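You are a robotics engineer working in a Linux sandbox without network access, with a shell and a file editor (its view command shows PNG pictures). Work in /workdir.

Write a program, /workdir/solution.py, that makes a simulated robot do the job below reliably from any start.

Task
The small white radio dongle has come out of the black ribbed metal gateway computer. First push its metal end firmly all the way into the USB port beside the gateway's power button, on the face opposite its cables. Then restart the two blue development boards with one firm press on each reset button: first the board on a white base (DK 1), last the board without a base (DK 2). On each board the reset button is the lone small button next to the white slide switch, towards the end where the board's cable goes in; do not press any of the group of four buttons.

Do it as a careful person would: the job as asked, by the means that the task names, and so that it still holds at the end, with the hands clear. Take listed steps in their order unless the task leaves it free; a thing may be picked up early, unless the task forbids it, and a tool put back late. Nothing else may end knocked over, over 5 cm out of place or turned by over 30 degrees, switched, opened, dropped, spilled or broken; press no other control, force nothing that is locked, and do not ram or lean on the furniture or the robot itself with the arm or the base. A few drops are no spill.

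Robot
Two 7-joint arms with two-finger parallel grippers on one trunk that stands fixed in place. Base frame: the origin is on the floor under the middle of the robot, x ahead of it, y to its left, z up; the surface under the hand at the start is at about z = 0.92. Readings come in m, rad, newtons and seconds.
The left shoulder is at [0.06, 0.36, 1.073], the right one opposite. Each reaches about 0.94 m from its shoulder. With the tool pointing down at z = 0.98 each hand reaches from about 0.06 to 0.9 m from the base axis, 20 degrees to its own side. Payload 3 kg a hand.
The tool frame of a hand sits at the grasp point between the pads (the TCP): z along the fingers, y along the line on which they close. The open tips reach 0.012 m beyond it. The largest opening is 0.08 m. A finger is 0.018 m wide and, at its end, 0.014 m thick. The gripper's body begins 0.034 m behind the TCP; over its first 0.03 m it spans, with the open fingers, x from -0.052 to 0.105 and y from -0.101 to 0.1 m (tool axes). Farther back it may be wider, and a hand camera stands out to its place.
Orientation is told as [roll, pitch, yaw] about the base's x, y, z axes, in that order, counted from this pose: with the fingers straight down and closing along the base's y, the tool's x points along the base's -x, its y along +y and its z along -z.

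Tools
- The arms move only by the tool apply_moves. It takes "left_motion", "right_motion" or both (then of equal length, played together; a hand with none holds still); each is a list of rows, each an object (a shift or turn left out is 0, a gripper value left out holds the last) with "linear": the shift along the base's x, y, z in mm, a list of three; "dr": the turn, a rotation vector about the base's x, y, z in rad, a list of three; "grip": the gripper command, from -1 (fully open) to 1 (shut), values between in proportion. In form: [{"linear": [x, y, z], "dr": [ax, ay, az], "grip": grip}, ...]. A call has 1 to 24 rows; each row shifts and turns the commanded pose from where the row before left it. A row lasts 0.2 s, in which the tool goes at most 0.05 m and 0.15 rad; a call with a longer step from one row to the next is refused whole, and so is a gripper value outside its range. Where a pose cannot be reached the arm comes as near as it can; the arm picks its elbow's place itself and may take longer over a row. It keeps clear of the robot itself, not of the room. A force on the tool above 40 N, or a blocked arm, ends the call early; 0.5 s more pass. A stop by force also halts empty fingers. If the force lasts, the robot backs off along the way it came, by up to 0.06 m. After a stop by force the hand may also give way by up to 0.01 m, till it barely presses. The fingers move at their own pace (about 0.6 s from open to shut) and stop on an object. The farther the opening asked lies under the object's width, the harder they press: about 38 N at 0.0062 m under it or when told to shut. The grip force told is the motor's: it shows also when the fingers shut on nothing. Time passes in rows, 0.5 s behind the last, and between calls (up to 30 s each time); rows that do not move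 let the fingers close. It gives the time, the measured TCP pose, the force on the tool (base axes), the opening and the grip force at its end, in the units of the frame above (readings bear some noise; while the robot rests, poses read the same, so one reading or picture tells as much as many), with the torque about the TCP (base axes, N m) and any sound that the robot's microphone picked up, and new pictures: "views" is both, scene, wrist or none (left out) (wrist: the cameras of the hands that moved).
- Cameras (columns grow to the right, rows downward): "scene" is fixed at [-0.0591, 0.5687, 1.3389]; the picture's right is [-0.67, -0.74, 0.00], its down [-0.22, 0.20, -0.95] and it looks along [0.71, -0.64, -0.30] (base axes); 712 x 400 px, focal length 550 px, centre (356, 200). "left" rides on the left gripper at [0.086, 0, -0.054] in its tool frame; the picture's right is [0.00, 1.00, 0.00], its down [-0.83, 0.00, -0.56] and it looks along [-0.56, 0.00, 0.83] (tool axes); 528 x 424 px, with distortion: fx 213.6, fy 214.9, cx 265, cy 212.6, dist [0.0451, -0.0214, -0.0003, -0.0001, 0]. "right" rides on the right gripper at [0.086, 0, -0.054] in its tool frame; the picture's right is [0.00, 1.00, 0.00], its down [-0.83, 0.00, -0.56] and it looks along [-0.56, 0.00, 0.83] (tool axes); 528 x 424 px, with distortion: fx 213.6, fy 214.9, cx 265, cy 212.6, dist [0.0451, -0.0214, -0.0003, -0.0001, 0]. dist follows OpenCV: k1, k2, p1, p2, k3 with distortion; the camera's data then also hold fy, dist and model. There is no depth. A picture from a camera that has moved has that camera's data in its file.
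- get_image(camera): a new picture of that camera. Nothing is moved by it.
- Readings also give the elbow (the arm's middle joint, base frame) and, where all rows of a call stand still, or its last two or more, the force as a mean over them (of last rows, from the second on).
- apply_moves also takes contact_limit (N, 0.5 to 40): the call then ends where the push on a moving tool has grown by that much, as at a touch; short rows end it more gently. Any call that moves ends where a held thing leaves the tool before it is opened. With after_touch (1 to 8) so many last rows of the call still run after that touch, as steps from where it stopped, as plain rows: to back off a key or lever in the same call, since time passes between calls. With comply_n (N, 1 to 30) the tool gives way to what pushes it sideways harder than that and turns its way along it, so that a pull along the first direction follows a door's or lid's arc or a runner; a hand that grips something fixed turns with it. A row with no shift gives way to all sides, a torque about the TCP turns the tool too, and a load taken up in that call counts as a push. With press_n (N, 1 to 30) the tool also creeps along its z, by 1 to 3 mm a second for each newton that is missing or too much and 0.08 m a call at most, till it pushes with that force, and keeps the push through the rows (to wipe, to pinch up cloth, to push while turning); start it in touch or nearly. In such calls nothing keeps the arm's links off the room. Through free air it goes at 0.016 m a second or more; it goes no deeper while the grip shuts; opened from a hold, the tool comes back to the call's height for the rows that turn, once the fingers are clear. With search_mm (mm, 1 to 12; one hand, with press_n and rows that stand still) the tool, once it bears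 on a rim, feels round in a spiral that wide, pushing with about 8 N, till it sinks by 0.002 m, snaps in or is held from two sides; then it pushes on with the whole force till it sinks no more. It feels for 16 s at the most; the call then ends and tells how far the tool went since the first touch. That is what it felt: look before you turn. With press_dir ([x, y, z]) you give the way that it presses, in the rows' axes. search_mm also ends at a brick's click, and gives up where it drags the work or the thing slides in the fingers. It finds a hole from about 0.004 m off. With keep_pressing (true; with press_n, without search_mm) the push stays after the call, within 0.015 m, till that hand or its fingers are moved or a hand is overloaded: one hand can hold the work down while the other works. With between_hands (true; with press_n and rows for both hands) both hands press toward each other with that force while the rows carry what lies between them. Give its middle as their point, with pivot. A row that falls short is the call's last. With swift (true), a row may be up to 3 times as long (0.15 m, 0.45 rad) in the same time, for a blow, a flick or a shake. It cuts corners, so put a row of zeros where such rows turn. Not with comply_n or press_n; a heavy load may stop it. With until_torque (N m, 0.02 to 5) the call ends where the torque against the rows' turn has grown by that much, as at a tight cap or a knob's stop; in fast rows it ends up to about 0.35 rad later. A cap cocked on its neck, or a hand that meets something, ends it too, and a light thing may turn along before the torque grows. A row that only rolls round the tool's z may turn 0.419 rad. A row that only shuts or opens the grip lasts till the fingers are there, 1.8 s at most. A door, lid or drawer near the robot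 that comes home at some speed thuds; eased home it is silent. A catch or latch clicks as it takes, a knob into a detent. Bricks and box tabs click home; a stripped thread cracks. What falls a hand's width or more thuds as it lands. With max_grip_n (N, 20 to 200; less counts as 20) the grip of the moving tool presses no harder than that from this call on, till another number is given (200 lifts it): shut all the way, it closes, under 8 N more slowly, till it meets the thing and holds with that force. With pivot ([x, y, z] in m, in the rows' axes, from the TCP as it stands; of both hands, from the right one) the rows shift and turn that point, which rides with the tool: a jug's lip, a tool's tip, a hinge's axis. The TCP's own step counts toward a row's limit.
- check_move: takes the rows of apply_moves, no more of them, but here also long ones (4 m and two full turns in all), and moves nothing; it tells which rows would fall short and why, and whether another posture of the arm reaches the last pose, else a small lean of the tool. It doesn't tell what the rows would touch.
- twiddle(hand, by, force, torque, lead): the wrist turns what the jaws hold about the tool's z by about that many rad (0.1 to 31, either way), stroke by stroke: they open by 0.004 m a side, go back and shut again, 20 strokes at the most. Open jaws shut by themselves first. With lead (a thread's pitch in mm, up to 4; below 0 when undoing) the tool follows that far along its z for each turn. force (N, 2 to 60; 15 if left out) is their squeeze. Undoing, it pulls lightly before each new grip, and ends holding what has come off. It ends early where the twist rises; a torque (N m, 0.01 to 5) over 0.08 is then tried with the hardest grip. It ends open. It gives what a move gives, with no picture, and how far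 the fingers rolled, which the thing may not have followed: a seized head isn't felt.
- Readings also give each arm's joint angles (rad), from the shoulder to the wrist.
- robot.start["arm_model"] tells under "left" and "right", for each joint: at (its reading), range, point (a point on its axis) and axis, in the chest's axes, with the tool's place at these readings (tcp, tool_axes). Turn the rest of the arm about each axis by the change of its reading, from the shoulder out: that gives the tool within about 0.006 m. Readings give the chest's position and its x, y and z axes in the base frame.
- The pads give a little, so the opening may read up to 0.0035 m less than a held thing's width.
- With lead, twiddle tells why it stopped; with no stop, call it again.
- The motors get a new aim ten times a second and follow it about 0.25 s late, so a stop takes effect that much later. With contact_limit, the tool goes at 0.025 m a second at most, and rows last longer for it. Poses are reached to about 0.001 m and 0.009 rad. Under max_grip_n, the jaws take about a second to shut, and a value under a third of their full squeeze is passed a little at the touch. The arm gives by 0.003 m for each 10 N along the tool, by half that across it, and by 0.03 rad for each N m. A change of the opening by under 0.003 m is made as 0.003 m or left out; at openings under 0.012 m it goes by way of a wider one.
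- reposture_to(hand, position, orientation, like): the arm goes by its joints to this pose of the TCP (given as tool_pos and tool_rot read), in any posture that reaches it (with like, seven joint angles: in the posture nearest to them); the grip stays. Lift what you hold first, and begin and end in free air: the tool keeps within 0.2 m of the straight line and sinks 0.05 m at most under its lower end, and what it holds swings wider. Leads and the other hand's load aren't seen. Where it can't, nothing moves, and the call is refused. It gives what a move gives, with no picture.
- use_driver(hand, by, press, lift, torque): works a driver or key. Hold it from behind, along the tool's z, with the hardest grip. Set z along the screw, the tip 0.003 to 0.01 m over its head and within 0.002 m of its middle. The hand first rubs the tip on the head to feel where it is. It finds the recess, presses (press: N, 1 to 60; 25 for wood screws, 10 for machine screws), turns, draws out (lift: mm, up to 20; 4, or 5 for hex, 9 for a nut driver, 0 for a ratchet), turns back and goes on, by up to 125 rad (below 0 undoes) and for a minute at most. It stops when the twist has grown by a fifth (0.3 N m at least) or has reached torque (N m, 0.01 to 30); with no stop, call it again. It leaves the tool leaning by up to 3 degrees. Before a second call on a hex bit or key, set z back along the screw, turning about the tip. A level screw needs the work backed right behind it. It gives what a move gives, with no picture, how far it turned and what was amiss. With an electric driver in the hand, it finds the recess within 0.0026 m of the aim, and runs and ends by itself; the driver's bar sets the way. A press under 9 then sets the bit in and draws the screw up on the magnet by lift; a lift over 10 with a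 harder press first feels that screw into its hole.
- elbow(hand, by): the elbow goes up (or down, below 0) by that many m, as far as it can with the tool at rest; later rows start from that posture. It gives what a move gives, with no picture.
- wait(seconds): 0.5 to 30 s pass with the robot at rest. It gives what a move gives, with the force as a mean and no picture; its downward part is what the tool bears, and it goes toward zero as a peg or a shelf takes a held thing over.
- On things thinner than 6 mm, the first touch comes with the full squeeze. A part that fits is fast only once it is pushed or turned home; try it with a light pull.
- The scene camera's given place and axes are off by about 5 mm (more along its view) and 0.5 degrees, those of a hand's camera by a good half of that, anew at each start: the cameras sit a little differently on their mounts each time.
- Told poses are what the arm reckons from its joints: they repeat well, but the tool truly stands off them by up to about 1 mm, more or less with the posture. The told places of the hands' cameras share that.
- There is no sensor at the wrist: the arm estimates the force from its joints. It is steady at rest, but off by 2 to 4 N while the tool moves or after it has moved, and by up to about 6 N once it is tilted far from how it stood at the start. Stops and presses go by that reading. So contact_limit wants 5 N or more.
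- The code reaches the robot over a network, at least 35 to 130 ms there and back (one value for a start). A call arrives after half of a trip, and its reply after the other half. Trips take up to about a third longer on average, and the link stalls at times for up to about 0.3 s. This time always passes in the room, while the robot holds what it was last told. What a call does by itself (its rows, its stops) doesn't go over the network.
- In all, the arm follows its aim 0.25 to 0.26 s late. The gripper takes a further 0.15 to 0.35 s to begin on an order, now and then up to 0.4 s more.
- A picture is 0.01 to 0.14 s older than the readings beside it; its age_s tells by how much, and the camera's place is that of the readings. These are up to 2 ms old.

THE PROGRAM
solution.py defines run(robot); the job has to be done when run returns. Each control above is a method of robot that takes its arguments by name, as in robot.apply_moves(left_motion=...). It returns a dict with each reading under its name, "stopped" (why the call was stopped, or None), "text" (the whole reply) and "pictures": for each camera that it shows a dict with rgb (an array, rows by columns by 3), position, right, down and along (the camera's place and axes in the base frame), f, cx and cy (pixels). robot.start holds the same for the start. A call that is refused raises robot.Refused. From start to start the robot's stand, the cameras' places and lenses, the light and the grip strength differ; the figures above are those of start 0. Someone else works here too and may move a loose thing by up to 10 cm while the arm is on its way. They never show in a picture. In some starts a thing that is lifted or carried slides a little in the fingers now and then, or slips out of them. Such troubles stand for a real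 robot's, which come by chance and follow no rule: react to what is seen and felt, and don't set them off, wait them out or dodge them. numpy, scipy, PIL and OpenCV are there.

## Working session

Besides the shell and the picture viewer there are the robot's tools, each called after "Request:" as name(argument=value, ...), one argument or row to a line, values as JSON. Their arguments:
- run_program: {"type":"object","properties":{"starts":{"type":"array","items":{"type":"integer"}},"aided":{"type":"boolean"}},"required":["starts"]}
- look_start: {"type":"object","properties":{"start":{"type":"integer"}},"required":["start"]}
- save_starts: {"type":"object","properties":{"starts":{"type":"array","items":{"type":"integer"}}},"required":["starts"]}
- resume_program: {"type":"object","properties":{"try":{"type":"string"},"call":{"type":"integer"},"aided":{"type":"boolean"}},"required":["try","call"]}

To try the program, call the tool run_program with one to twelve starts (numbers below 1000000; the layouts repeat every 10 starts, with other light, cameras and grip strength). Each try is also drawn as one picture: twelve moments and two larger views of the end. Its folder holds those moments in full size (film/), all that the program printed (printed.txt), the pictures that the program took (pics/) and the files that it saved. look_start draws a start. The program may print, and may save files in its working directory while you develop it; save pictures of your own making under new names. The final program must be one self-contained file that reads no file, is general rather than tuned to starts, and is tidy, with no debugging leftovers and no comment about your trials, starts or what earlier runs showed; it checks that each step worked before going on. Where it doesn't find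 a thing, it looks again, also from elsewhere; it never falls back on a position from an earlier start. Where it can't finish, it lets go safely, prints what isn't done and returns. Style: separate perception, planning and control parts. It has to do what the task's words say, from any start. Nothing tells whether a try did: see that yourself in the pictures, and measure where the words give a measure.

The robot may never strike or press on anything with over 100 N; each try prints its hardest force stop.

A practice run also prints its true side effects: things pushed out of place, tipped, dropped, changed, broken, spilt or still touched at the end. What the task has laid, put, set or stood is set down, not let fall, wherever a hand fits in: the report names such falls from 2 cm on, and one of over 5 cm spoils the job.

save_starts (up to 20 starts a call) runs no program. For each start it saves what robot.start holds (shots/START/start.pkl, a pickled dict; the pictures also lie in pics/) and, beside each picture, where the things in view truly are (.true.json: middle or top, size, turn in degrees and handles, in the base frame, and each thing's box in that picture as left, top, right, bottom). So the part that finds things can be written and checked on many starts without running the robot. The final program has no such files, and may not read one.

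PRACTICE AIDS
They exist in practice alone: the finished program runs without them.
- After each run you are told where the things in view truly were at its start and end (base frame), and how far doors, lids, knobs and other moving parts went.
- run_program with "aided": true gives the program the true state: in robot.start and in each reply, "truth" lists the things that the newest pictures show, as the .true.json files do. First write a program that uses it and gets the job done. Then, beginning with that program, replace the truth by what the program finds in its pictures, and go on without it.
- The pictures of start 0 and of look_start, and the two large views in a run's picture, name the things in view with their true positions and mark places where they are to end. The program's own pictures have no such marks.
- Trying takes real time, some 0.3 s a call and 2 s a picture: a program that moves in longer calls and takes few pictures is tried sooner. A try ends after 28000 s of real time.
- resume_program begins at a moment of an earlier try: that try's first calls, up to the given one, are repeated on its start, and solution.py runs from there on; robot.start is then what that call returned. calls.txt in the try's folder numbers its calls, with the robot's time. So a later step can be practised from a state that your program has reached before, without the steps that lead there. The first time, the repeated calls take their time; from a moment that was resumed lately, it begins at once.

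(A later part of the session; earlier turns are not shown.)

Request:
run_program(
  starts=[160,271,382,493,604,715,826,937,1048,1159,2260,3371],
)

```text
start 160: the program ran to its end; ended at 118 s after 91 calls; force stops 0; side effects: none; picture: runs/035_start160/film.png
truly, at the start (base frame, m): radio dongle middle [0.431, 0.05, 0.924], turned -90.0 degrees; antenna middle [0.593, 0.27, 1.052], turned -90.0 degrees; antenna middle [0.592, 0.218, 1.053], turned -90.0 degrees; antenna middle [0.593, 0.321, 1.052], turned -90.0 degrees; antenna middle [0.592, 0.167, 1.052], turned -90.0 degrees; antenna middle [0.643, 0.269, 1.052], turned -90.0 degrees; antenna middle [0.643, 0.218, 1.052], turned -90.0 degrees; antenna middle [0.644, 0.321, 1.053], turned -90.0 degrees; antistatic bag middle [0.607, -0.172, 0.929], turned -90.0 degrees; antenna middle [0.642, 0.166, 1.053], turned -90.0 degrees; ribbon cable connector middle [0.518, -0.084, 0.923], turned -35.0 degrees; pack 02 battery plug middle [0.572, 0.428, 1.032], turned -179.0 degrees; ribbon cable middle [0.566, -0.078, 0.922]; laptop escape key middle [0.635, -0.255, 0.948], slid to -0.0 (shut 0.0, open 0.002); ribbon cable connector middle [0.614, -0.082, 0.923], turned -65.0 degrees; battery lead middle [0.564, 0.418, 0.997]
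truly, at the end (base frame, m): radio dongle middle [0.692, 0.044, 0.944], turned -90.0 degrees; pack 02 battery plug middle [0.572, 0.428, 1.032], turned -179.0 degrees; ribbon cable connector middle [0.518, -0.084, 0.923], turned -35.0 degrees; antenna middle [0.592, 0.167, 1.052], turned -90.0 degrees; development board middle [0.568, -0.029, 0.926], turned -92.0 degrees; ribbon cable middle [0.566, -0.078, 0.922]; battery lead middle [0.564, 0.418, 0.997]; pack 01 battery plug middle [0.554, 0.5, 0.99], turned -174.0 degrees; antenna middle [0.593, 0.321, 1.052], turned -90.0 degrees; development board middle [0.574, 0.057, 0.929], turned -88.0 degrees; ribbon cable connector middle [0.614, -0.082, 0.923], turned -65.0 degrees; antistatic bag middle [0.607, -0.172, 0.929], turned -90.0 degrees; antenna middle [0.642, 0.166, 1.053], turned -90.0 degrees; antenna middle [0.593, 0.27, 1.052], turned -90.0 degrees; antenna middle [0.592, 0.218, 1.053], turned -90.0 degrees; battery lead middle [0.554, 0.472, 0.956]
truly, parts that move: laptop escape key slides from 0 (shut) to 2 (open) mm: -0 at the start, -0 to -0 on the way, -0 at the end; laptop space key slides from 0 (shut) to 2 (open) mm: -0 at the start, -0 to -0 on the way, -0 at the end; laptop refresh key slides from 0 (shut) to 2 (open) mm: -0 at the start, -0 to -0 on the way, -0 at the end; left board reset button slides from 0 (shut) to 1 (open) mm: -0 at the start, -0 to 0.8 on the way, -0 at the end; right board reset button slides from 0 (shut) to 1 (open) mm: -0 at the start, -0 to 0.8 on the way, -0 at the end; right board switch slides from 0 (shut) to 5 (open) mm: 5 at the start, 5 to 5 on the way, 5 at the end; right board third button slides from 0 (shut) to 1 (open) mm: -0 at the start, -0 to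 -0 on the way, -0 at the end; right board fourth button slides from 0 (shut) to 1 (open) mm: -0 at the start, -0 to -0 on the way, -0 at the end
Done: get the hands ready.
Done: plug the dongle into the gateway.
Done: restart DK 1.
Done: restart DK 2.

start 271: the program ran to its end; ended at 123 s after 90 calls; force stops 0; side effects: none; picture: runs/035_start271/film.png
truly, at the start (base frame, m): radio dongle middle [0.331, -0.05, 0.924], turned -90.0 degrees; gateway front port middle [0.612, -0.056, 0.944], turned -90.0 degrees; antenna middle [0.543, 0.118, 1.052], turned -90.0 degrees; antenna middle [0.543, 0.169, 1.052], turned -90.0 degrees; antenna middle [0.542, 0.066, 1.053], turned -90.0 degrees; antenna middle [0.544, 0.221, 1.053], turned -90.0 degrees; antenna middle [0.492, 0.118, 1.053], turned -90.0 degrees; antenna middle [0.493, 0.17, 1.052], turned -90.0 degrees; antenna middle [0.492, 0.067, 1.052], turned -90.0 degrees; antenna middle [0.493, 0.221, 1.052], turned -90.0 degrees; battery lead middle [0.573, 0.113, 0.964]; battery lead middle [0.579, 0.16, 0.958]; battery pack middle [0.634, 0.149, 0.949], turned -90.0 degrees; battery pack middle [0.632, 0.085, 0.949], turned -90.0 degrees; pack 08 battery plug middle [0.569, 0.155, 0.954], turned 172.0 degrees; battery pack middle [0.63, 0.213, 0.949], turned -90.0 degrees
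truly, at the end (base frame, m): radio dongle middle [0.592, -0.056, 0.944], turned -90.0 degrees; gateway front port middle [0.612, -0.056, 0.944], turned -90.0 degrees; antenna middle [0.492, 0.067, 1.052], turned -90.0 degrees; antenna middle [0.542, 0.066, 1.053], turned -90.0 degrees; antenna middle [0.492, 0.118, 1.053], turned -90.0 degrees; antenna middle [0.543, 0.118, 1.052], turned -90.0 degrees; antenna middle [0.493, 0.17, 1.052], turned -90.0 degrees; development board middle [0.474, -0.044, 0.929], turned -88.0 degrees; pack 02 battery plug middle [0.472, 0.328, 1.032], turned -179.0 degrees; antenna middle [0.543, 0.169, 1.052], turned -90.0 degrees; development board middle [0.468, -0.13, 0.926], turned -92.0 degrees; sensor node middle [0.472, 0.067, 0.94], turned -90.0 degrees; board plug middle [0.556, -0.036, 0.932], turned 92.0 degrees; sensor node middle [0.523, 0.066, 0.94], turned -90.0 degrees; ribbon cable connector middle [0.418, -0.184, 0.923], turned -35.0 degrees; ribbon cable middle [0.466, -0.178, 0.922]
truly, parts that move: laptop escape key slides from 0 (shut) to 2 (open) mm: -0 at the start, -0 to -0 on the way, -0 at the end; laptop lid turns from 0 (shut) to 135 (open) degrees: 113.5 at the start, 113.5 to 113.5 on the way, 113.5 at the end; laptop refresh key slides from 0 (shut) to 2 (open) mm: -0 at the start, -0 to -0 on the way, -0 at the end; laptop space key slides from 0 (shut) to 2 (open) mm: -0 at the start, -0 to -0 on the way, -0 at the end; gateway power button slides from 0 (shut) to 2 (open) mm: -0 at the start, -0 to -0 on the way, -0 at the end; left board reset button slides from 0 (shut) to 1 (open) mm: -0 at the start, -0 to 0.8 on the way, -0 at the end; right board reset button slides from 0 (shut) to 1 (open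) mm: -0 at the start, -0 to 0.8 on the way, -0 at the end; right board switch slides from 0 (shut) to 5 (open) mm: 5 at the start, 5 to 5 on the way, 5 at the end
Done: get the hands ready.
Done: plug the dongle into the gateway.
Done: restart DK 1.
Done: restart DK 2.

start 382: the program ran to its end; ended at 115 s after 86 calls; force stops 0; side effects: none; picture: runs/035_start382/film.png
truly, at the start (base frame, m): radio dongle middle [0.381, -0.05, 0.924], turned -90.0 degrees; antenna middle [0.542, 0.118, 1.053], turned -90.0 degrees; antenna middle [0.542, 0.067, 1.052], turned -90.0 degrees; antenna middle [0.543, 0.17, 1.052], turned -90.0 degrees; antenna middle [0.593, 0.118, 1.052], turned -90.0 degrees; antenna middle [0.592, 0.066, 1.053], turned -90.0 degrees; antenna middle [0.593, 0.169, 1.052], turned -90.0 degrees; antenna middle [0.543, 0.221, 1.052], turned -90.0 degrees; antenna middle [0.594, 0.221, 1.053], turned -90.0 degrees; laptop escape key middle [0.586, -0.355, 0.948], slid to -0.0 (shut 0.0, open 0.002); antistatic bag middle [0.557, -0.272, 0.929], turned -90.0 degrees; pack 02 battery plug middle [0.522, 0.328, 1.032], turned -179.0 degrees; battery lead middle [0.623, 0.113, 0.964]; ribbon cable middle [0.516, -0.178, 0.922]; battery lead middle [0.629, 0.16, 0.958]; ribbon cable connector middle [0.564, -0.182, 0.923], turned -65.0 degrees
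truly, at the end (base frame, m): radio dongle middle [0.642, -0.056, 0.944], turned -90.0 degrees; antenna middle [0.542, 0.067, 1.052], turned -90.0 degrees; antenna middle [0.542, 0.118, 1.053], turned -90.0 degrees; antenna middle [0.592, 0.066, 1.053], turned -90.0 degrees; antenna middle [0.593, 0.118, 1.052], turned -90.0 degrees; antenna middle [0.543, 0.17, 1.052], turned -90.0 degrees; development board middle [0.524, -0.043, 0.929], turned -87.0 degrees; pack 02 battery plug middle [0.522, 0.328, 1.032], turned -179.0 degrees; pack 01 battery plug middle [0.504, 0.4, 0.99], turned -174.0 degrees; development board middle [0.518, -0.129, 0.926], turned -92.0 degrees; sensor node middle [0.522, 0.067, 0.94], turned -90.0 degrees; ribbon cable connector middle [0.468, -0.184, 0.923], turned -35.0 degrees; antenna middle [0.593, 0.169, 1.052], turned -90.0 degrees; ribbon cable middle [0.516, -0.178, 0.922]; board plug middle [0.606, -0.036, 0.932], turned 93.0 degrees; battery lead middle [0.514, 0.318, 0.997]
truly, parts that move: laptop escape key slides from 0 (shut) to 2 (open) mm: -0 at the start, -0 to -0 on the way, -0 at the end; laptop refresh key slides from 0 (shut) to 2 (open) mm: -0 at the start, -0 to -0 on the way, -0 at the end; laptop lid turns from 0 (shut) to 135 (open) degrees: 113.5 at the start, 113.5 to 113.5 on the way, 113.5 at the end; laptop space key slides from 0 (shut) to 2 (open) mm: -0 at the start, -0 to -0 on the way, -0 at the end; left board reset button slides from 0 (shut) to 1 (open) mm: -0 at the start, -0 to 0.8 on the way, -0 at the end; right board reset button slides from 0 (shut) to 1 (open) mm: -0 at the start, -0 to 0.8 on the way, -0 at the end; right board switch slides from 0 (shut) to 5 (open) mm: 5 at the start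, 5 to 5 on the way, 5 at the end; right board third button slides from 0 (shut) to 1 (open) mm: -0 at the start, -0 to -0 on the way, -0 at the end
Done: get the hands ready.
Done: plug the dongle into the gateway.
Done: restart DK 1.
Done: restart DK 2.

start 493: the program ran to its end; ended at 127 s after 89 calls; force stops 0; side effects: none; picture: runs/035_start493/film.png
truly, at the start (base frame, m): radio dongle middle [0.381, 0.0, 0.924], turned -90.0 degrees; antenna middle [0.543, 0.271, 1.052], turned -90.0 degrees; antenna middle [0.594, 0.271, 1.053], turned -90.0 degrees; antenna middle [0.543, 0.22, 1.052], turned -90.0 degrees; antenna middle [0.593, 0.219, 1.052], turned -90.0 degrees; antenna middle [0.542, 0.168, 1.053], turned -90.0 degrees; antenna middle [0.593, 0.168, 1.052], turned -90.0 degrees; pack 02 battery plug middle [0.522, 0.378, 1.032], turned -179.0 degrees; antenna middle [0.592, 0.116, 1.053], turned -90.0 degrees; antenna middle [0.542, 0.117, 1.052], turned -90.0 degrees; battery lead middle [0.514, 0.368, 0.997]; battery lead middle [0.621, 0.291, 0.96]; battery lead middle [0.629, 0.21, 0.958]; battery lead middle [0.623, 0.163, 0.964]; battery pack middle [0.564, 0.358, 0.949], turned -90.0 degrees; sensor node middle [0.574, 0.271, 0.94], turned -90.0 degrees
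truly, at the end (base frame, m): radio dongle middle [0.642, -0.006, 0.944], turned -90.0 degrees; antenna middle [0.542, 0.117, 1.052], turned -90.0 degrees; left board second button middle [0.471, 0.02, 0.934], slid to -0.0 (shut 0.0, open 0.001); pack 02 battery plug middle [0.522, 0.378, 1.032], turned -179.0 degrees; right board third button middle [0.479, -0.053, 0.927], slid to -0.0 (shut 0.0, open 0.001); antenna middle [0.592, 0.116, 1.053], turned -90.0 degrees; antenna middle [0.542, 0.168, 1.053], turned -90.0 degrees; ribbon cable connector middle [0.468, -0.134, 0.923], turned -35.0 degrees; development board middle [0.523, 0.007, 0.929], turned -88.0 degrees; development board middle [0.518, -0.08, 0.926], turned -92.0 degrees; pack 01 battery plug middle [0.504, 0.45, 0.99], turned -174.0 degrees; ribbon cable middle [0.516, -0.128, 0.922]; battery lead middle [0.514, 0.368, 0.997]; antenna middle [0.593, 0.168, 1.052], turned -90.0 degrees; ribbon cable connector middle [0.564, -0.132, 0.923], turned -65.0 degrees; antenna middle [0.543, 0.271, 1.052], turned -90.0 degrees
truly, parts that move: laptop escape key slides from 0 (shut) to 2 (open) mm: -0 at the start, -0 to -0 on the way, -0 at the end; laptop refresh key slides from 0 (shut) to 2 (open) mm: -0 at the start, -0 to -0 on the way, -0 at the end; right board third button slides from 0 (shut) to 1 (open) mm: -0 at the start, -0 to -0 on the way, -0 at the end; laptop space key slides from 0 (shut) to 2 (open) mm: -0 at the start, -0 to -0 on the way, -0 at the end; left board second button slides from 0 (shut) to 1 (open) mm: -0 at the start, -0 to -0 on the way, -0 at the end; left board reset button slides from 0 (shut) to 1 (open) mm: -0 at the start, -0 to 0.8 on the way, -0 at the end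; right board reset button slides from 0 (shut) to 1 (open) mm: -0 at the start, -0 to 0.8 on the way, -0 at the end; right board switch slides from 0 (shut) to 5 (open) mm: 5 at the start, 5 to 5 on the way, 5 at the end
Done: get the hands ready.
Done: plug the dongle into the gateway.
Done: restart DK 1.
Done: restart DK 2.

start 604: the program ran to its end; ended at 121 s after 91 calls; force stops 0; side effects: none; picture: runs/035_start604/film.png
truly, at the start (base frame, m): radio dongle middle [0.431, 0.05, 0.924], turned -90.0 degrees; antenna middle [0.593, 0.27, 1.052], turned -90.0 degrees; antenna middle [0.593, 0.321, 1.052], turned -90.0 degrees; antenna middle [0.592, 0.218, 1.053], turned -90.0 degrees; antenna middle [0.643, 0.269, 1.052], turned -90.0 degrees; antenna middle [0.644, 0.321, 1.053], turned -90.0 degrees; antenna middle [0.643, 0.218, 1.052], turned -90.0 degrees; antenna middle [0.592, 0.167, 1.052], turned -90.0 degrees; antenna middle [0.642, 0.166, 1.053], turned -90.0 degrees; pack 02 battery plug middle [0.572, 0.428, 1.032], turned -179.0 degrees; battery lead middle [0.564, 0.418, 0.997]; sensor node middle [0.573, 0.269, 0.94], turned -90.0 degrees; battery lead middle [0.673, 0.213, 0.964]; sensor node middle [0.574, 0.321, 0.94], turned -90.0 degrees; pack 08 battery plug middle [0.669, 0.254, 0.954], turned 172.0 degrees; battery lead middle [0.679, 0.26, 0.958]
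truly, at the end (base frame, m): radio dongle middle [0.692, 0.044, 0.944], turned -90.0 degrees; pack 02 battery plug middle [0.572, 0.428, 1.032], turned -179.0 degrees; ribbon cable connector middle [0.518, -0.084, 0.923], turned -35.0 degrees; antenna middle [0.592, 0.167, 1.052], turned -90.0 degrees; development board middle [0.568, -0.029, 0.926], turned -92.0 degrees; ribbon cable middle [0.566, -0.078, 0.922]; battery lead middle [0.564, 0.418, 0.997]; pack 01 battery plug middle [0.554, 0.5, 0.99], turned -174.0 degrees; antenna middle [0.593, 0.321, 1.052], turned -90.0 degrees; development board middle [0.574, 0.056, 0.929], turned -88.0 degrees; ribbon cable connector middle [0.614, -0.082, 0.923], turned -65.0 degrees; antistatic bag middle [0.607, -0.172, 0.929], turned -90.0 degrees; antenna middle [0.642, 0.166, 1.053], turned -90.0 degrees; antenna middle [0.593, 0.27, 1.052], turned -90.0 degrees; battery lead middle [0.554, 0.472, 0.956]; antenna middle [0.592, 0.218, 1.053], turned -90.0 degrees
truly, parts that move: laptop escape key slides from 0 (shut) to 2 (open) mm: -0 at the start, -0 to -0 on the way, -0 at the end; laptop lid turns from 0 (shut) to 135 (open) degrees: 113.5 at the start, 113.5 to 113.5 on the way, 113.5 at the end; left board reset button slides from 0 (shut) to 1 (open) mm: -0 at the start, -0 to 0.8 on the way, -0 at the end; right board reset button slides from 0 (shut) to 1 (open) mm: -0 at the start, -0 to 0.8 on the way, -0 at the end; right board switch slides from 0 (shut) to 5 (open) mm: 5 at the start, 5 to 5 on the way, 5 at the end; right board third button slides from 0 (shut) to 1 (open) mm: -0 at the start, -0 to -0 on the way, -0 at the end; right board fourth button slides from 0 (shut) to 1 (open) mm: -0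 at the start, -0 to -0 on the way, -0 at the end; right board send button slides from 0 (shut) to 1 (open) mm: -0 at the start, -0 to -0 on the way, -0 at the end
Done: get the hands ready.
Done: plug the dongle into the gateway.
Done: restart DK 1.
Done: restart DK 2.

start 715: the program ran to its end; ended at 122 s after 95 calls; force stops 0; side effects: none; picture: runs/035_start715/film.png
truly, at the start (base frame, m): radio dongle middle [0.331, -0.05, 0.924], turned -90.0 degrees; antenna middle [0.544, 0.221, 1.053], turned -90.0 degrees; antenna middle [0.543, 0.169, 1.052], turned -90.0 degrees; antenna middle [0.543, 0.118, 1.052], turned -90.0 degrees; antenna middle [0.493, 0.17, 1.052], turned -90.0 degrees; antenna middle [0.493, 0.221, 1.052], turned -90.0 degrees; antenna middle [0.542, 0.066, 1.053], turned -90.0 degrees; antenna middle [0.492, 0.118, 1.053], turned -90.0 degrees; battery pack middle [0.63, 0.213, 0.949], turned -90.0 degrees; battery lead middle [0.579, 0.16, 0.958]; battery pack middle [0.634, 0.149, 0.949], turned -90.0 degrees; battery lead middle [0.57, 0.241, 0.96]; antenna middle [0.492, 0.067, 1.052], turned -90.0 degrees; battery lead middle [0.573, 0.113, 0.964]; pack 08 battery plug middle [0.569, 0.155, 0.954], turned 172.0 degrees; battery pack middle [0.629, 0.276, 0.949], turned -90.0 degrees
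truly, at the end (base frame, m): radio dongle middle [0.592, -0.057, 0.944], turned -90.0 degrees; antenna middle [0.492, 0.067, 1.052], turned -90.0 degrees; antenna middle [0.542, 0.066, 1.053], turned -90.0 degrees; antenna middle [0.492, 0.118, 1.053], turned -90.0 degrees; antenna middle [0.543, 0.118, 1.052], turned -90.0 degrees; antenna middle [0.493, 0.17, 1.052], turned -90.0 degrees; development board middle [0.474, -0.044, 0.929], turned -88.0 degrees; antenna middle [0.543, 0.169, 1.052], turned -90.0 degrees; development board middle [0.468, -0.13, 0.926], turned -92.0 degrees; sensor node middle [0.472, 0.067, 0.94], turned -90.0 degrees; board plug middle [0.557, -0.036, 0.932], turned 92.0 degrees; sensor node middle [0.523, 0.066, 0.94], turned -90.0 degrees; ribbon cable connector middle [0.418, -0.184, 0.923], turned -35.0 degrees; ribbon cable middle [0.466, -0.178, 0.922]; board plug middle [0.549, -0.128, 0.925], turned 88.0 degrees; battery lead middle [0.464, 0.318, 0.997]
truly, parts that move: laptop lid turns from 0 (shut) to 135 (open) degrees: 113.5 at the start, 113.5 to 113.5 on the way, 113.5 at the end; laptop escape key slides from 0 (shut) to 2 (open) mm: -0 at the start, -0 to -0 on the way, -0 at the end; laptop refresh key slides from 0 (shut) to 2 (open) mm: -0 at the start, -0 to -0 on the way, -0 at the end; laptop space key slides from 0 (shut) to 2 (open) mm: -0 at the start, -0 to -0 on the way, -0 at the end; left board reset button slides from 0 (shut) to 1 (open) mm: -0 at the start, -0 to 0.8 on the way, -0 at the end; right board reset button slides from 0 (shut) to 1 (open) mm: -0 at the start, -0 to 0.8 on the way, -0 at the end; right board switch slides from 0 (shut) to 5 (open) mm: 5 at the start, 5 to 5 on the way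, 5 at the end; right board third button slides from 0 (shut) to 1 (open) mm: -0 at the start, -0 to -0 on the way, -0 at the end
Done: get the hands ready.
Done: plug the dongle into the gateway.
Done: restart DK 1.
Done: restart DK 2.

start 826: the program ran to its end; ended at 116 s after 88 calls; force stops 0; side effects: none; picture: runs/035_start826/film.png
truly, at the start (base frame, m): radio dongle middle [0.381, -0.05, 0.924], turned -90.0 degrees; gateway front port middle [0.662, -0.056, 0.944], turned -90.0 degrees; antenna middle [0.594, 0.221, 1.053], turned -90.0 degrees; antenna middle [0.593, 0.169, 1.052], turned -90.0 degrees; antenna middle [0.543, 0.17, 1.052], turned -90.0 degrees; antenna middle [0.543, 0.221, 1.052], turned -90.0 degrees; antenna middle [0.593, 0.118, 1.052], turned -90.0 degrees; antenna middle [0.542, 0.118, 1.053], turned -90.0 degrees; laptop escape key middle [0.586, -0.355, 0.948], slid to -0.0 (shut 0.0, open 0.002); antenna middle [0.592, 0.066, 1.053], turned -90.0 degrees; antenna middle [0.542, 0.067, 1.052], turned -90.0 degrees; antistatic bag middle [0.557, -0.272, 0.929], turned -90.0 degrees; pack 02 battery plug middle [0.522, 0.328, 1.032], turned -179.0 degrees; laptop refresh key middle [0.586, -0.445, 0.948], slid to -0.0 (shut 0.0, open 0.002); ribbon cable connector middle [0.564, -0.182, 0.923], turned -65.0 degrees; laptop lid middle [0.686, -0.525, 1.07], turned to 113.5 degrees (shut 0.0, open 135.0)
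truly, at the end (base frame, m): radio dongle middle [0.642, -0.056, 0.944], turned -90.0 degrees; antenna middle [0.542, 0.067, 1.052], turned -90.0 degrees; antenna middle [0.542, 0.118, 1.053], turned -90.0 degrees; antenna middle [0.592, 0.066, 1.053], turned -90.0 degrees; antenna middle [0.593, 0.118, 1.052], turned -90.0 degrees; development board middle [0.524, -0.043, 0.929], turned -87.0 degrees; antenna middle [0.543, 0.17, 1.052], turned -90.0 degrees; pack 02 battery plug middle [0.522, 0.328, 1.032], turned -179.0 degrees; pack 01 battery plug middle [0.504, 0.4, 0.99], turned -174.0 degrees; development board middle [0.518, -0.129, 0.926], turned -92.0 degrees; sensor node middle [0.522, 0.067, 0.94], turned -90.0 degrees; ribbon cable connector middle [0.468, -0.184, 0.923], turned -35.0 degrees; antenna middle [0.593, 0.169, 1.052], turned -90.0 degrees; ribbon cable middle [0.516, -0.178, 0.922]; board plug middle [0.606, -0.036, 0.932], turned 93.0 degrees; battery lead middle [0.514, 0.318, 0.997]
truly, parts that move: laptop escape key slides from 0 (shut) to 2 (open) mm: -0 at the start, -0 to -0 on the way, -0 at the end; laptop refresh key slides from 0 (shut) to 2 (open) mm: -0 at the start, -0 to -0 on the way, -0 at the end; laptop lid turns from 0 (shut) to 135 (open) degrees: 113.5 at the start, 113.5 to 113.5 on the way, 113.5 at the end; laptop space key slides from 0 (shut) to 2 (open) mm: -0 at the start, -0 to -0 on the way, -0 at the end; left board second button slides from 0 (shut) to 1 (open) mm: -0 at the start, -0 to -0 on the way, -0 at the end; left board send button slides from 0 (shut) to 1 (open) mm: -0 at the start, -0 to -0 on the way, -0 at the end; left board third button slides from 0 (shut) to 1 (open) mm: -0 at the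 start, -0 to -0 on the way, -0 at the end; left board reset button slides from 0 (shut) to 1 (open) mm: -0 at the start, -0 to 0.8 on the way, -0 at the end
Done: get the hands ready.
Done: plug the dongle into the gateway.
Done: restart DK 1.
Done: restart DK 2.

start 937: the program ran to its end; ended at 208 s after 148 calls; force stops 0; side effects: none; picture: runs/035_start937/film.png
truly, at the start (base frame, m): radio dongle middle [0.381, 0.0, 0.924], turned -90.0 degrees; antenna middle [0.543, 0.22, 1.052], turned -90.0 degrees; antenna middle [0.542, 0.168, 1.053], turned -90.0 degrees; antenna middle [0.543, 0.271, 1.052], turned -90.0 degrees; antenna middle [0.542, 0.117, 1.052], turned -90.0 degrees; antenna middle [0.593, 0.219, 1.052], turned -90.0 degrees; antenna middle [0.593, 0.168, 1.052], turned -90.0 degrees; antenna middle [0.594, 0.271, 1.053], turned -90.0 degrees; antenna middle [0.592, 0.116, 1.053], turned -90.0 degrees; pack 02 battery plug middle [0.522, 0.378, 1.032], turned -179.0 degrees; battery lead middle [0.514, 0.368, 0.997]; laptop escape key middle [0.585, -0.305, 0.948], slid to -0.0 (shut 0.0, open 0.002); sensor node middle [0.523, 0.219, 0.94], turned -90.0 degrees; antistatic bag middle [0.557, -0.222, 0.929], turned -90.0 degrees; battery lead middle [0.623, 0.163, 0.964]; sensor node middle [0.523, 0.168, 0.94], turned -90.0 degrees
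truly, at the end (base frame, m): radio dongle middle [0.642, -0.006, 0.944], turned -90.0 degrees; antenna middle [0.542, 0.117, 1.052], turned -90.0 degrees; pack 02 battery plug middle [0.522, 0.378, 1.032], turned -179.0 degrees; antenna middle [0.592, 0.116, 1.053], turned -90.0 degrees; antenna middle [0.542, 0.168, 1.053], turned -90.0 degrees; ribbon cable connector middle [0.468, -0.134, 0.923], turned -35.0 degrees; development board middle [0.524, 0.007, 0.929], turned -87.0 degrees; development board middle [0.518, -0.08, 0.926], turned -92.0 degrees; pack 01 battery plug middle [0.504, 0.45, 0.99], turned -174.0 degrees; ribbon cable middle [0.516, -0.128, 0.922]; battery lead middle [0.514, 0.368, 0.997]; antenna middle [0.593, 0.168, 1.052], turned -90.0 degrees; ribbon cable connector middle [0.564, -0.132, 0.923], turned -65.0 degrees; antenna middle [0.543, 0.271, 1.052], turned -90.0 degrees; board plug middle [0.599, -0.078, 0.925], turned 88.0 degrees; board plug middle [0.606, 0.014, 0.932], turned 93.0 degrees
truly, parts that move: laptop escape key slides from 0 (shut) to 2 (open) mm: -0 at the start, -0 to -0 on the way, -0 at the end; laptop lid turns from 0 (shut) to 135 (open) degrees: 113.5 at the start, 113.5 to 113.5 on the way, 113.5 at the end; laptop refresh key slides from 0 (shut) to 2 (open) mm: -0 at the start, -0 to -0 on the way, -0 at the end; laptop space key slides from 0 (shut) to 2 (open) mm: -0 at the start, -0 to -0 on the way, -0 at the end; left board reset button slides from 0 (shut) to 1 (open) mm: -0 at the start, -0 to 0.8 on the way, -0 at the end; right board reset button slides from 0 (shut) to 1 (open) mm: -0 at the start, -0 to 0.8 on the way, -0 at the end; right board switch slides from 0 (shut) to 5 (open) mm: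 5 at the start, 5 to 5 on the way, 5 at the end; right board third button slides from 0 (shut) to 1 (open) mm: -0 at the start, -0 to -0 on the way, -0 at the end
Done: get the hands ready.
Setback: the dongle has slid too far in the fingers.
Setback: the dongle has slid too far in the fingers.
Done: plug the dongle into the gateway.
Done: restart DK 1.
Done: restart DK 2.

start 1048: the program ran to its end; ended at 120 s after 89 calls; force stops 0; side effects: none; picture: runs/035_start1048/film.png
truly, at the start (base frame, m): radio dongle middle [0.431, 0.05, 0.924], turned -90.0 degrees; antenna middle [0.593, 0.321, 1.052], turned -90.0 degrees; antenna middle [0.644, 0.321, 1.053], turned -90.0 degrees; antenna middle [0.593, 0.27, 1.052], turned -90.0 degrees; antenna middle [0.643, 0.269, 1.052], turned -90.0 degrees; antenna middle [0.592, 0.218, 1.053], turned -90.0 degrees; antenna middle [0.643, 0.218, 1.052], turned -90.0 degrees; pack 02 battery plug middle [0.572, 0.428, 1.032], turned -179.0 degrees; antenna middle [0.592, 0.167, 1.052], turned -90.0 degrees; antenna middle [0.642, 0.166, 1.053], turned -90.0 degrees; battery lead middle [0.564, 0.418, 0.997]; battery lead middle [0.671, 0.341, 0.96]; battery lead middle [0.679, 0.26, 0.958]; battery pack middle [0.614, 0.408, 0.949], turned -90.0 degrees; battery lead middle [0.673, 0.213, 0.964]; sensor node middle [0.574, 0.321, 0.94], turned -90.0 degrees
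truly, at the end (base frame, m): radio dongle middle [0.692, 0.044, 0.944], turned -90.0 degrees; pack 02 battery plug middle [0.572, 0.428, 1.032], turned -179.0 degrees; ribbon cable connector middle [0.518, -0.084, 0.923], turned -35.0 degrees; antenna middle [0.592, 0.167, 1.052], turned -90.0 degrees; development board middle [0.568, -0.03, 0.926], turned -92.0 degrees; ribbon cable middle [0.566, -0.078, 0.922]; battery lead middle [0.564, 0.418, 0.997]; pack 01 battery plug middle [0.554, 0.5, 0.99], turned -174.0 degrees; antenna middle [0.593, 0.321, 1.052], turned -90.0 degrees; development board middle [0.573, 0.057, 0.929], turned -87.0 degrees; ribbon cable connector middle [0.614, -0.082, 0.923], turned -65.0 degrees; antistatic bag middle [0.607, -0.172, 0.929], turned -90.0 degrees; antenna middle [0.642, 0.166, 1.053], turned -90.0 degrees; antenna middle [0.593, 0.27, 1.052], turned -90.0 degrees; battery lead middle [0.554, 0.472, 0.956]; antenna middle [0.592, 0.218, 1.053], turned -90.0 degrees
truly, parts that move: laptop escape key slides from 0 (shut) to 2 (open) mm: -0 at the start, -0 to -0 on the way, -0 at the end; laptop refresh key slides from 0 (shut) to 2 (open) mm: -0 at the start, -0 to -0 on the way, -0 at the end; left board reset button slides from 0 (shut) to 1 (open) mm: -0 at the start, -0 to 0.8 on the way, -0 at the end; right board reset button slides from 0 (shut) to 1 (open) mm: -0 at the start, -0 to 0.8 on the way, -0 at the end; right board switch slides from 0 (shut) to 5 (open) mm: 5 at the start, 5 to 5 on the way, 5 at the end; right board third button slides from 0 (shut) to 1 (open) mm: -0 at the start, -0 to -0 on the way, -0 at the end; right board fourth button slides from 0 (shut) to 1 (open) mm: -0 at the start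, -0 to -0 on the way, -0 at the end; left board switch slides from 0 (shut) to 5 (open) mm: 5 at the start, 5 to 5 on the way, 5 at the end
Done: get the hands ready.
Done: plug the dongle into the gateway.
Done: restart DK 1.
Done: restart DK 2.

start 1159: the program ran to its end; ended at 121 s after 91 calls; force stops 0; side effects: none; picture: runs/035_start1159/film.png
truly, at the start (base frame, m): radio dongle middle [0.331, -0.05, 0.924], turned -90.0 degrees; gateway front port middle [0.612, -0.056, 0.944], turned -90.0 degrees; antenna middle [0.543, 0.169, 1.052], turned -90.0 degrees; antenna middle [0.543, 0.118, 1.052], turned -90.0 degrees; antenna middle [0.544, 0.221, 1.053], turned -90.0 degrees; antenna middle [0.542, 0.066, 1.053], turned -90.0 degrees; antenna middle [0.493, 0.17, 1.052], turned -90.0 degrees; antenna middle [0.492, 0.118, 1.053], turned -90.0 degrees; antenna middle [0.493, 0.221, 1.052], turned -90.0 degrees; antenna middle [0.492, 0.067, 1.052], turned -90.0 degrees; battery lead middle [0.573, 0.113, 0.964]; battery lead middle [0.579, 0.16, 0.958]; pack 08 battery plug middle [0.569, 0.154, 0.954], turned 172.0 degrees; battery pack middle [0.634, 0.149, 0.949], turned -90.0 degrees; battery lead middle [0.571, 0.241, 0.96]; battery pack middle [0.632, 0.085, 0.949], turned -90.0 degrees
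truly, at the end (base frame, m): radio dongle middle [0.592, -0.056, 0.944], turned -90.0 degrees; gateway front port middle [0.612, -0.056, 0.944], turned -90.0 degrees; antenna middle [0.492, 0.067, 1.052], turned -90.0 degrees; antenna middle [0.542, 0.066, 1.053], turned -90.0 degrees; antenna middle [0.492, 0.118, 1.053], turned -90.0 degrees; antenna middle [0.543, 0.118, 1.052], turned -90.0 degrees; antenna middle [0.493, 0.17, 1.052], turned -90.0 degrees; development board middle [0.474, -0.044, 0.929], turned -88.0 degrees; pack 02 battery plug middle [0.472, 0.328, 1.032], turned -179.0 degrees; antenna middle [0.543, 0.169, 1.052], turned -90.0 degrees; development board middle [0.468, -0.13, 0.926], turned -92.0 degrees; pack 01 battery plug middle [0.454, 0.4, 0.99], turned -174.0 degrees; sensor node middle [0.472, 0.066, 0.94], turned -90.0 degrees; board plug middle [0.556, -0.037, 0.932], turned 92.0 degrees; sensor node middle [0.523, 0.066, 0.94], turned -90.0 degrees; ribbon cable connector middle [0.418, -0.184, 0.923], turned -35.0 degrees
truly, parts that move: laptop lid turns from 0 (shut) to 135 (open) degrees: 113.5 at the start, 113.5 to 113.5 on the way, 113.5 at the end; laptop escape key slides from 0 (shut) to 2 (open) mm: -0 at the start, -0 to -0 on the way, -0 at the end; laptop refresh key slides from 0 (shut) to 2 (open) mm: -0 at the start, -0 to -0 on the way, -0 at the end; left board reset button slides from 0 (shut) to 1 (open) mm: -0 at the start, -0 to 0.8 on the way, -0 at the end; right board reset button slides from 0 (shut) to 1 (open) mm: -0 at the start, -0 to 0.8 on the way, -0 at the end; right board switch slides from 0 (shut) to 5 (open) mm: 5 at the start, 5 to 5 on the way, 5 at the end; right board third button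 slides from 0 (shut) to 1 (open) mm: -0 at the start, -0 to -0 on the way, -0 at the end; right board fourth button slides from 0 (shut) to 1 (open) mm: -0 at the start, -0 to -0 on the way, -0 at the end
Done: get the hands ready.
Done: plug the dongle into the gateway.
Done: restart DK 1.
Done: restart DK 2.

start 2260: the program ran to its end; ended at 123 s after 91 calls; force stops 0; side effects: none; picture: runs/035_start2260/film.png
truly, at the start (base frame, m): radio dongle middle [0.431, 0.05, 0.924], turned -90.0 degrees; gateway front port middle [0.712, 0.044, 0.944], turned -90.0 degrees; antenna middle [0.593, 0.27, 1.052], turned -90.0 degrees; antenna middle [0.593, 0.321, 1.052], turned -90.0 degrees; laptop escape key middle [0.636, -0.255, 0.948], slid to -0.0 (shut 0.0, open 0.002); antenna middle [0.592, 0.218, 1.053], turned -90.0 degrees; laptop lid middle [0.736, -0.425, 1.07], turned to 113.5 degrees (shut 0.0, open 135.0); antenna middle [0.644, 0.321, 1.053], turned -90.0 degrees; antenna middle [0.643, 0.269, 1.052], turned -90.0 degrees; laptop refresh key middle [0.636, -0.345, 0.948], slid to -0.0 (shut 0.0, open 0.002); laptop network plug middle [0.701, -0.266, 0.936], turned 91.0 degrees; pack 02 battery plug middle [0.572, 0.428, 1.032], turned -179.0 degrees; antenna middle [0.592, 0.167, 1.052], turned -90.0 degrees; antenna middle [0.643, 0.218, 1.052], turned -90.0 degrees; antistatic bag middle [0.607, -0.172, 0.929], turned -90.0 degrees; laptop space key middle [0.546, -0.375, 0.948], slid to -0.0 (shut 0.0, open 0.002)
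truly, at the end (base frame, m): radio dongle middle [0.692, 0.044, 0.944], turned -90.0 degrees; pack 02 battery plug middle [0.572, 0.428, 1.032], turned -179.0 degrees; ribbon cable connector middle [0.518, -0.084, 0.923], turned -35.0 degrees; antenna middle [0.592, 0.167, 1.052], turned -90.0 degrees; development board middle [0.568, -0.029, 0.926], turned -92.0 degrees; ribbon cable middle [0.566, -0.078, 0.922]; battery lead middle [0.564, 0.418, 0.997]; pack 01 battery plug middle [0.554, 0.5, 0.99], turned -174.0 degrees; antenna middle [0.593, 0.321, 1.052], turned -90.0 degrees; development board middle [0.574, 0.057, 0.929], turned -88.0 degrees; ribbon cable connector middle [0.614, -0.082, 0.923], turned -65.0 degrees; antistatic bag middle [0.607, -0.172, 0.929], turned -90.0 degrees; antenna middle [0.642, 0.166, 1.053], turned -90.0 degrees; antenna middle [0.593, 0.27, 1.052], turned -90.0 degrees; antenna middle [0.592, 0.218, 1.053], turned -90.0 degrees; battery lead middle [0.554, 0.472, 0.956]
truly, parts that move: laptop escape key slides from 0 (shut) to 2 (open) mm: -0 at the start, -0 to -0 on the way, -0 at the end; laptop lid turns from 0 (shut) to 135 (open) degrees: 113.5 at the start, 113.5 to 113.5 on the way, 113.5 at the end; laptop refresh key slides from 0 (shut) to 2 (open) mm: -0 at the start, -0 to -0 on the way, -0 at the end; laptop space key slides from 0 (shut) to 2 (open) mm: -0 at the start, -0 to -0 on the way, -0 at the end; left board reset button slides from 0 (shut) to 1 (open) mm: -0 at the start, -0 to 0.8 on the way, -0 at the end; right board reset button slides from 0 (shut) to 1 (open) mm: -0 at the start, -0 to 0.8 on the way, -0 at the end; right board switch slides from 0 (shut) to 5 (open) mm: 5 at the start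, 5 to 5 on the way, 5 at the end; right board third button slides from 0 (shut) to 1 (open) mm: -0 at the start, -0 to -0 on the way, -0 at the end
Done: get the hands ready.
Done: plug the dongle into the gateway.
Done: restart DK 1.
Done: restart DK 2.

start 3371: the program ran to its end; ended at 121 s after 89 calls; force stops 0; side effects: none; picture: runs/035_start3371/film.png
truly, at the start (base frame, m): radio dongle middle [0.331, -0.05, 0.924], turned -90.0 degrees; gateway front port middle [0.612, -0.056, 0.944], turned -90.0 degrees; antenna middle [0.543, 0.118, 1.052], turned -90.0 degrees; antenna middle [0.542, 0.066, 1.053], turned -90.0 degrees; antenna middle [0.543, 0.169, 1.052], turned -90.0 degrees; antenna middle [0.492, 0.118, 1.053], turned -90.0 degrees; antenna middle [0.493, 0.17, 1.052], turned -90.0 degrees; antenna middle [0.492, 0.067, 1.052], turned -90.0 degrees; antenna middle [0.544, 0.221, 1.053], turned -90.0 degrees; antenna middle [0.493, 0.221, 1.052], turned -90.0 degrees; battery lead middle [0.573, 0.113, 0.964]; laptop lid middle [0.636, -0.526, 1.07], turned to 113.5 degrees (shut 0.0, open 135.0); battery lead middle [0.579, 0.16, 0.958]; pack 08 battery plug middle [0.569, 0.154, 0.954], turned 172.0 degrees; battery pack middle [0.632, 0.085, 0.949], turned -90.0 degrees; battery pack middle [0.634, 0.149, 0.949], turned -90.0 degrees
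truly, at the end (base frame, m): radio dongle middle [0.592, -0.056, 0.944], turned -90.0 degrees; antenna middle [0.492, 0.067, 1.052], turned -90.0 degrees; antenna middle [0.542, 0.066, 1.053], turned -90.0 degrees; antenna middle [0.492, 0.118, 1.053], turned -90.0 degrees; antenna middle [0.543, 0.118, 1.052], turned -90.0 degrees; left board fourth button middle [0.433, -0.03, 0.934], slid to -0.0 (shut 0.0, open 0.001); antenna middle [0.493, 0.17, 1.052], turned -90.0 degrees; development board middle [0.474, -0.044, 0.929], turned -88.0 degrees; pack 02 battery plug middle [0.472, 0.328, 1.032], turned -179.0 degrees; antenna middle [0.543, 0.169, 1.052], turned -90.0 degrees; development board middle [0.468, -0.13, 0.926], turned -92.0 degrees; sensor node middle [0.472, 0.066, 0.94], turned -90.0 degrees; board plug middle [0.556, -0.037, 0.932], turned 92.0 degrees; sensor node middle [0.523, 0.066, 0.94], turned -90.0 degrees; ribbon cable connector middle [0.418, -0.184, 0.923], turned -35.0 degrees; ribbon cable middle [0.466, -0.178, 0.922]
truly, parts that move: laptop lid turns from 0 (shut) to 135 (open) degrees: 113.5 at the start, 113.5 to 113.5 on the way, 113.5 at the end; laptop escape key slides from 0 (shut) to 2 (open) mm: -0 at the start, -0 to -0 on the way, -0 at the end; laptop refresh key slides from 0 (shut) to 2 (open) mm: -0 at the start, -0 to -0 on the way, -0 at the end; left board fourth button slides from 0 (shut) to 1 (open) mm: -0 at the start, -0 to -0 on the way, -0 at the end; left board reset button slides from 0 (shut) to 1 (open) mm: -0 at the start, -0 to 0.8 on the way, -0 at the end; right board reset button slides from 0 (shut) to 1 (open) mm: -0 at the start, -0 to 0.8 on the way, -0 at the end; right board switch slides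 from 0 (shut) to 5 (open) mm: 5 at the start, 5 to 5 on the way, 5 at the end; right board third button slides from 0 (shut) to 1 (open) mm: -0 at the start, -0 to -0 on the way, -0 at the end
Done: get the hands ready.
Done: plug the dongle into the gateway.
Done: restart DK 1.
Done: restart DK 2.
```

View /workdir/runs/035_start937/film.png

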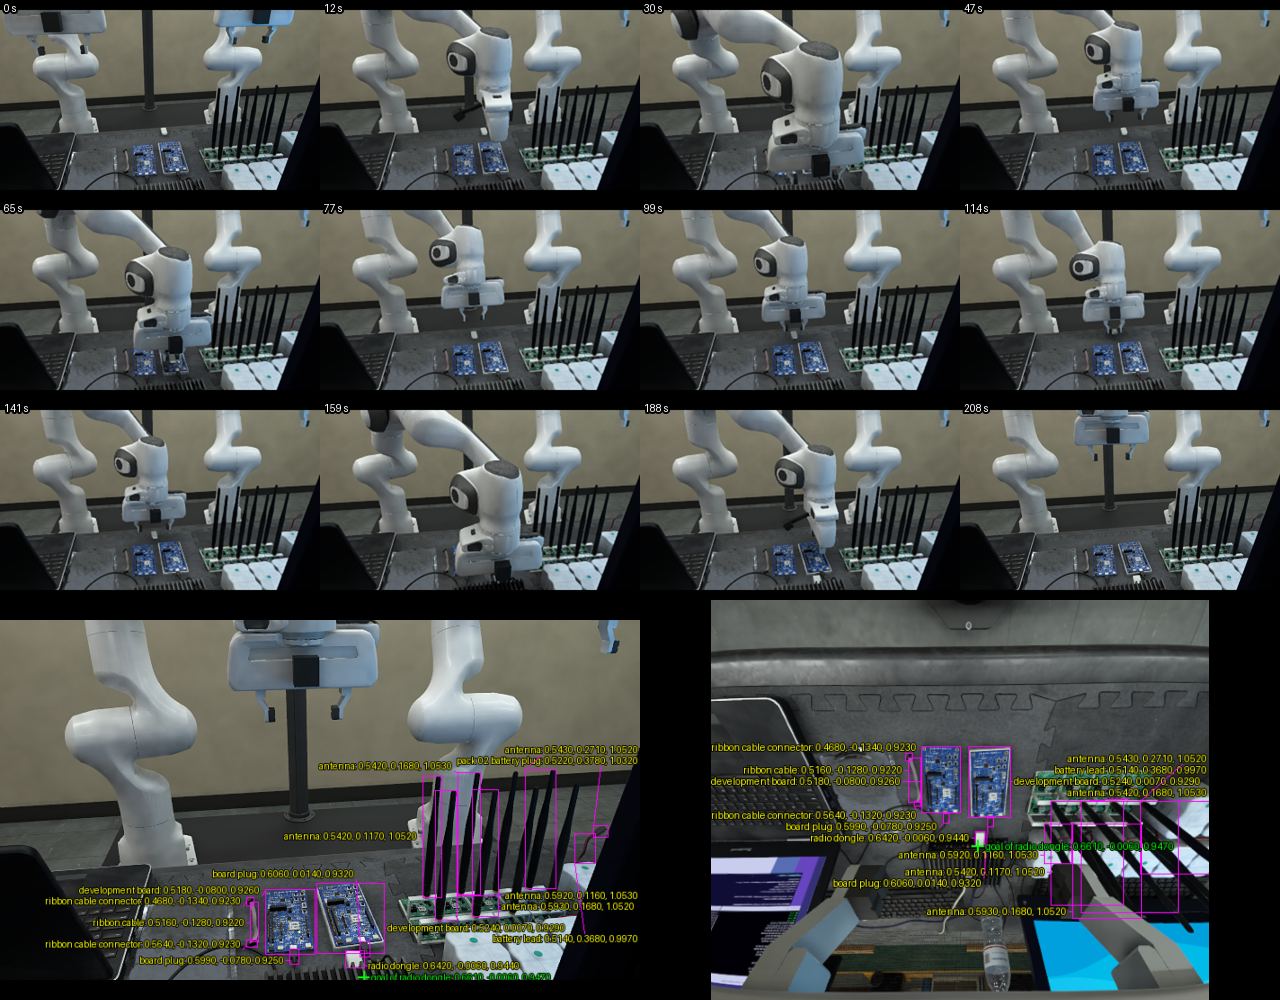

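View /workdir/runs/035_start826/film.png

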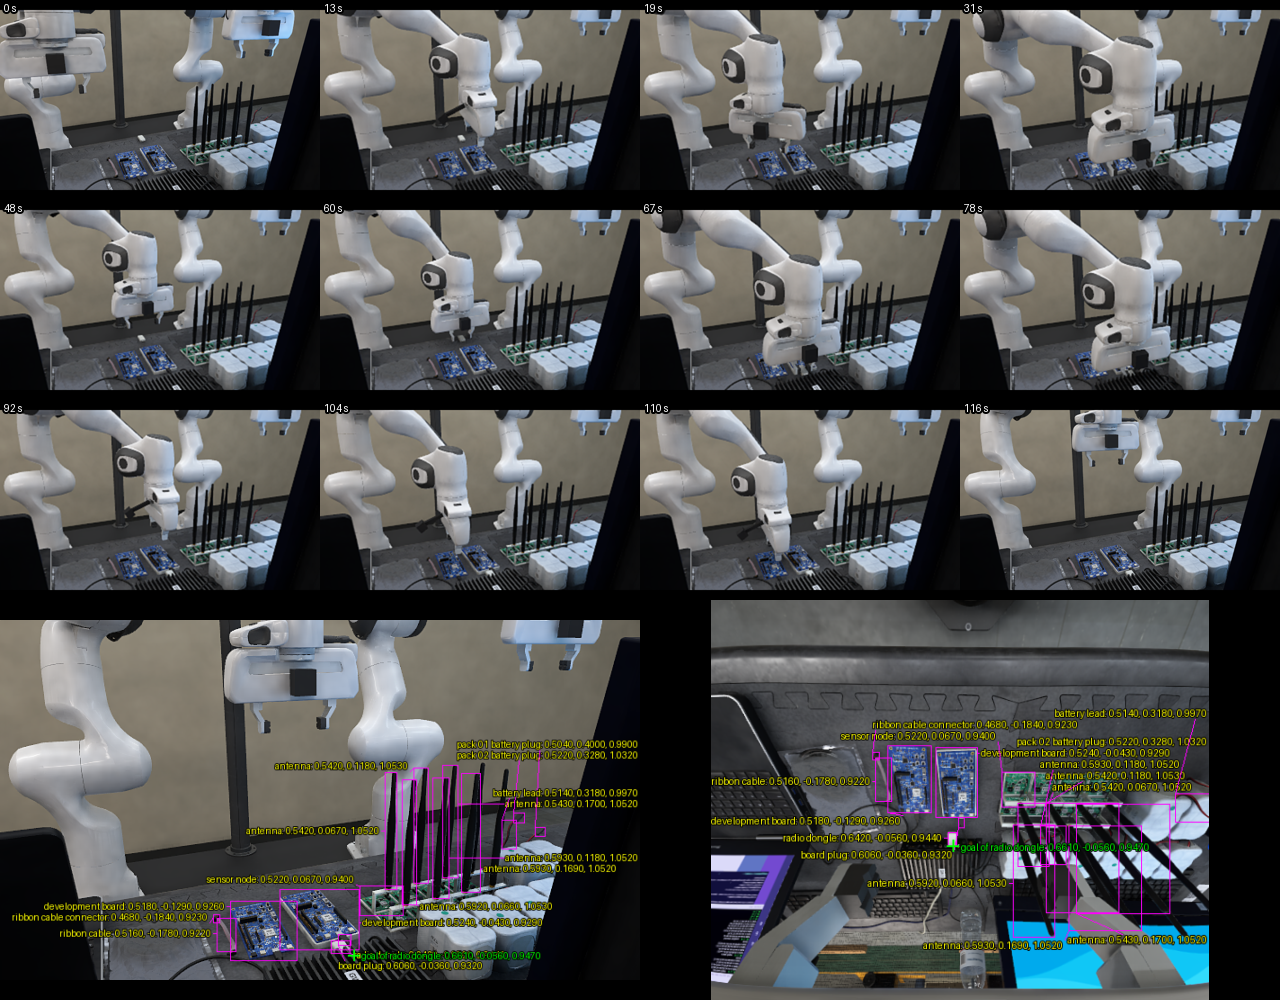

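```bash
cd /workdir; ls runs/035_start937/pics | grep png | tr '\n' ' '; echo; ls runs/035_start826/pics | grep png | tr '\n' ' '; cmp solution.py runs/035_start826/solution.py && echo same
```

```text
000_left.png 000_right.png 000_scene.png 006_right.png 008_right.png 011_right.png 013_right.png 016_right.png 018_right.png 021_right.png 023_right.png 025_right.png 029_right.png 031_right.png 034_right.png 036_right.png 039_right.png 043_right.png 051_right.png 056_right.png 058_right.png 068_right.png 070_right.png 073_right.png 075_right.png 078_right.png 082_right.png 090_right.png 092_right.png 102_right.png 104_right.png 107_right.png 109_right.png 111_right.png 115_right.png 122_right.png 124_right.png 143_right.png 145_right.png 148_right.png 151_right.png 153_right.png 163_right.png 165_right.png 
000_left.png 000_right.png 000_scene.png 006_right.png 008_right.png 011_right.png 013_right.png 016_right.png 018_right.png 021_right.png 023_right.png 025_right.png 029_right.png 031_right.png 034_right.png 036_right.png 039_right.png 042_right.png 051_right.png 055_right.png 058_right.png 074_right.png 076_right.png 078_right.png 082_right.png 084_right.png 093_right.png 096_right.png same
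```

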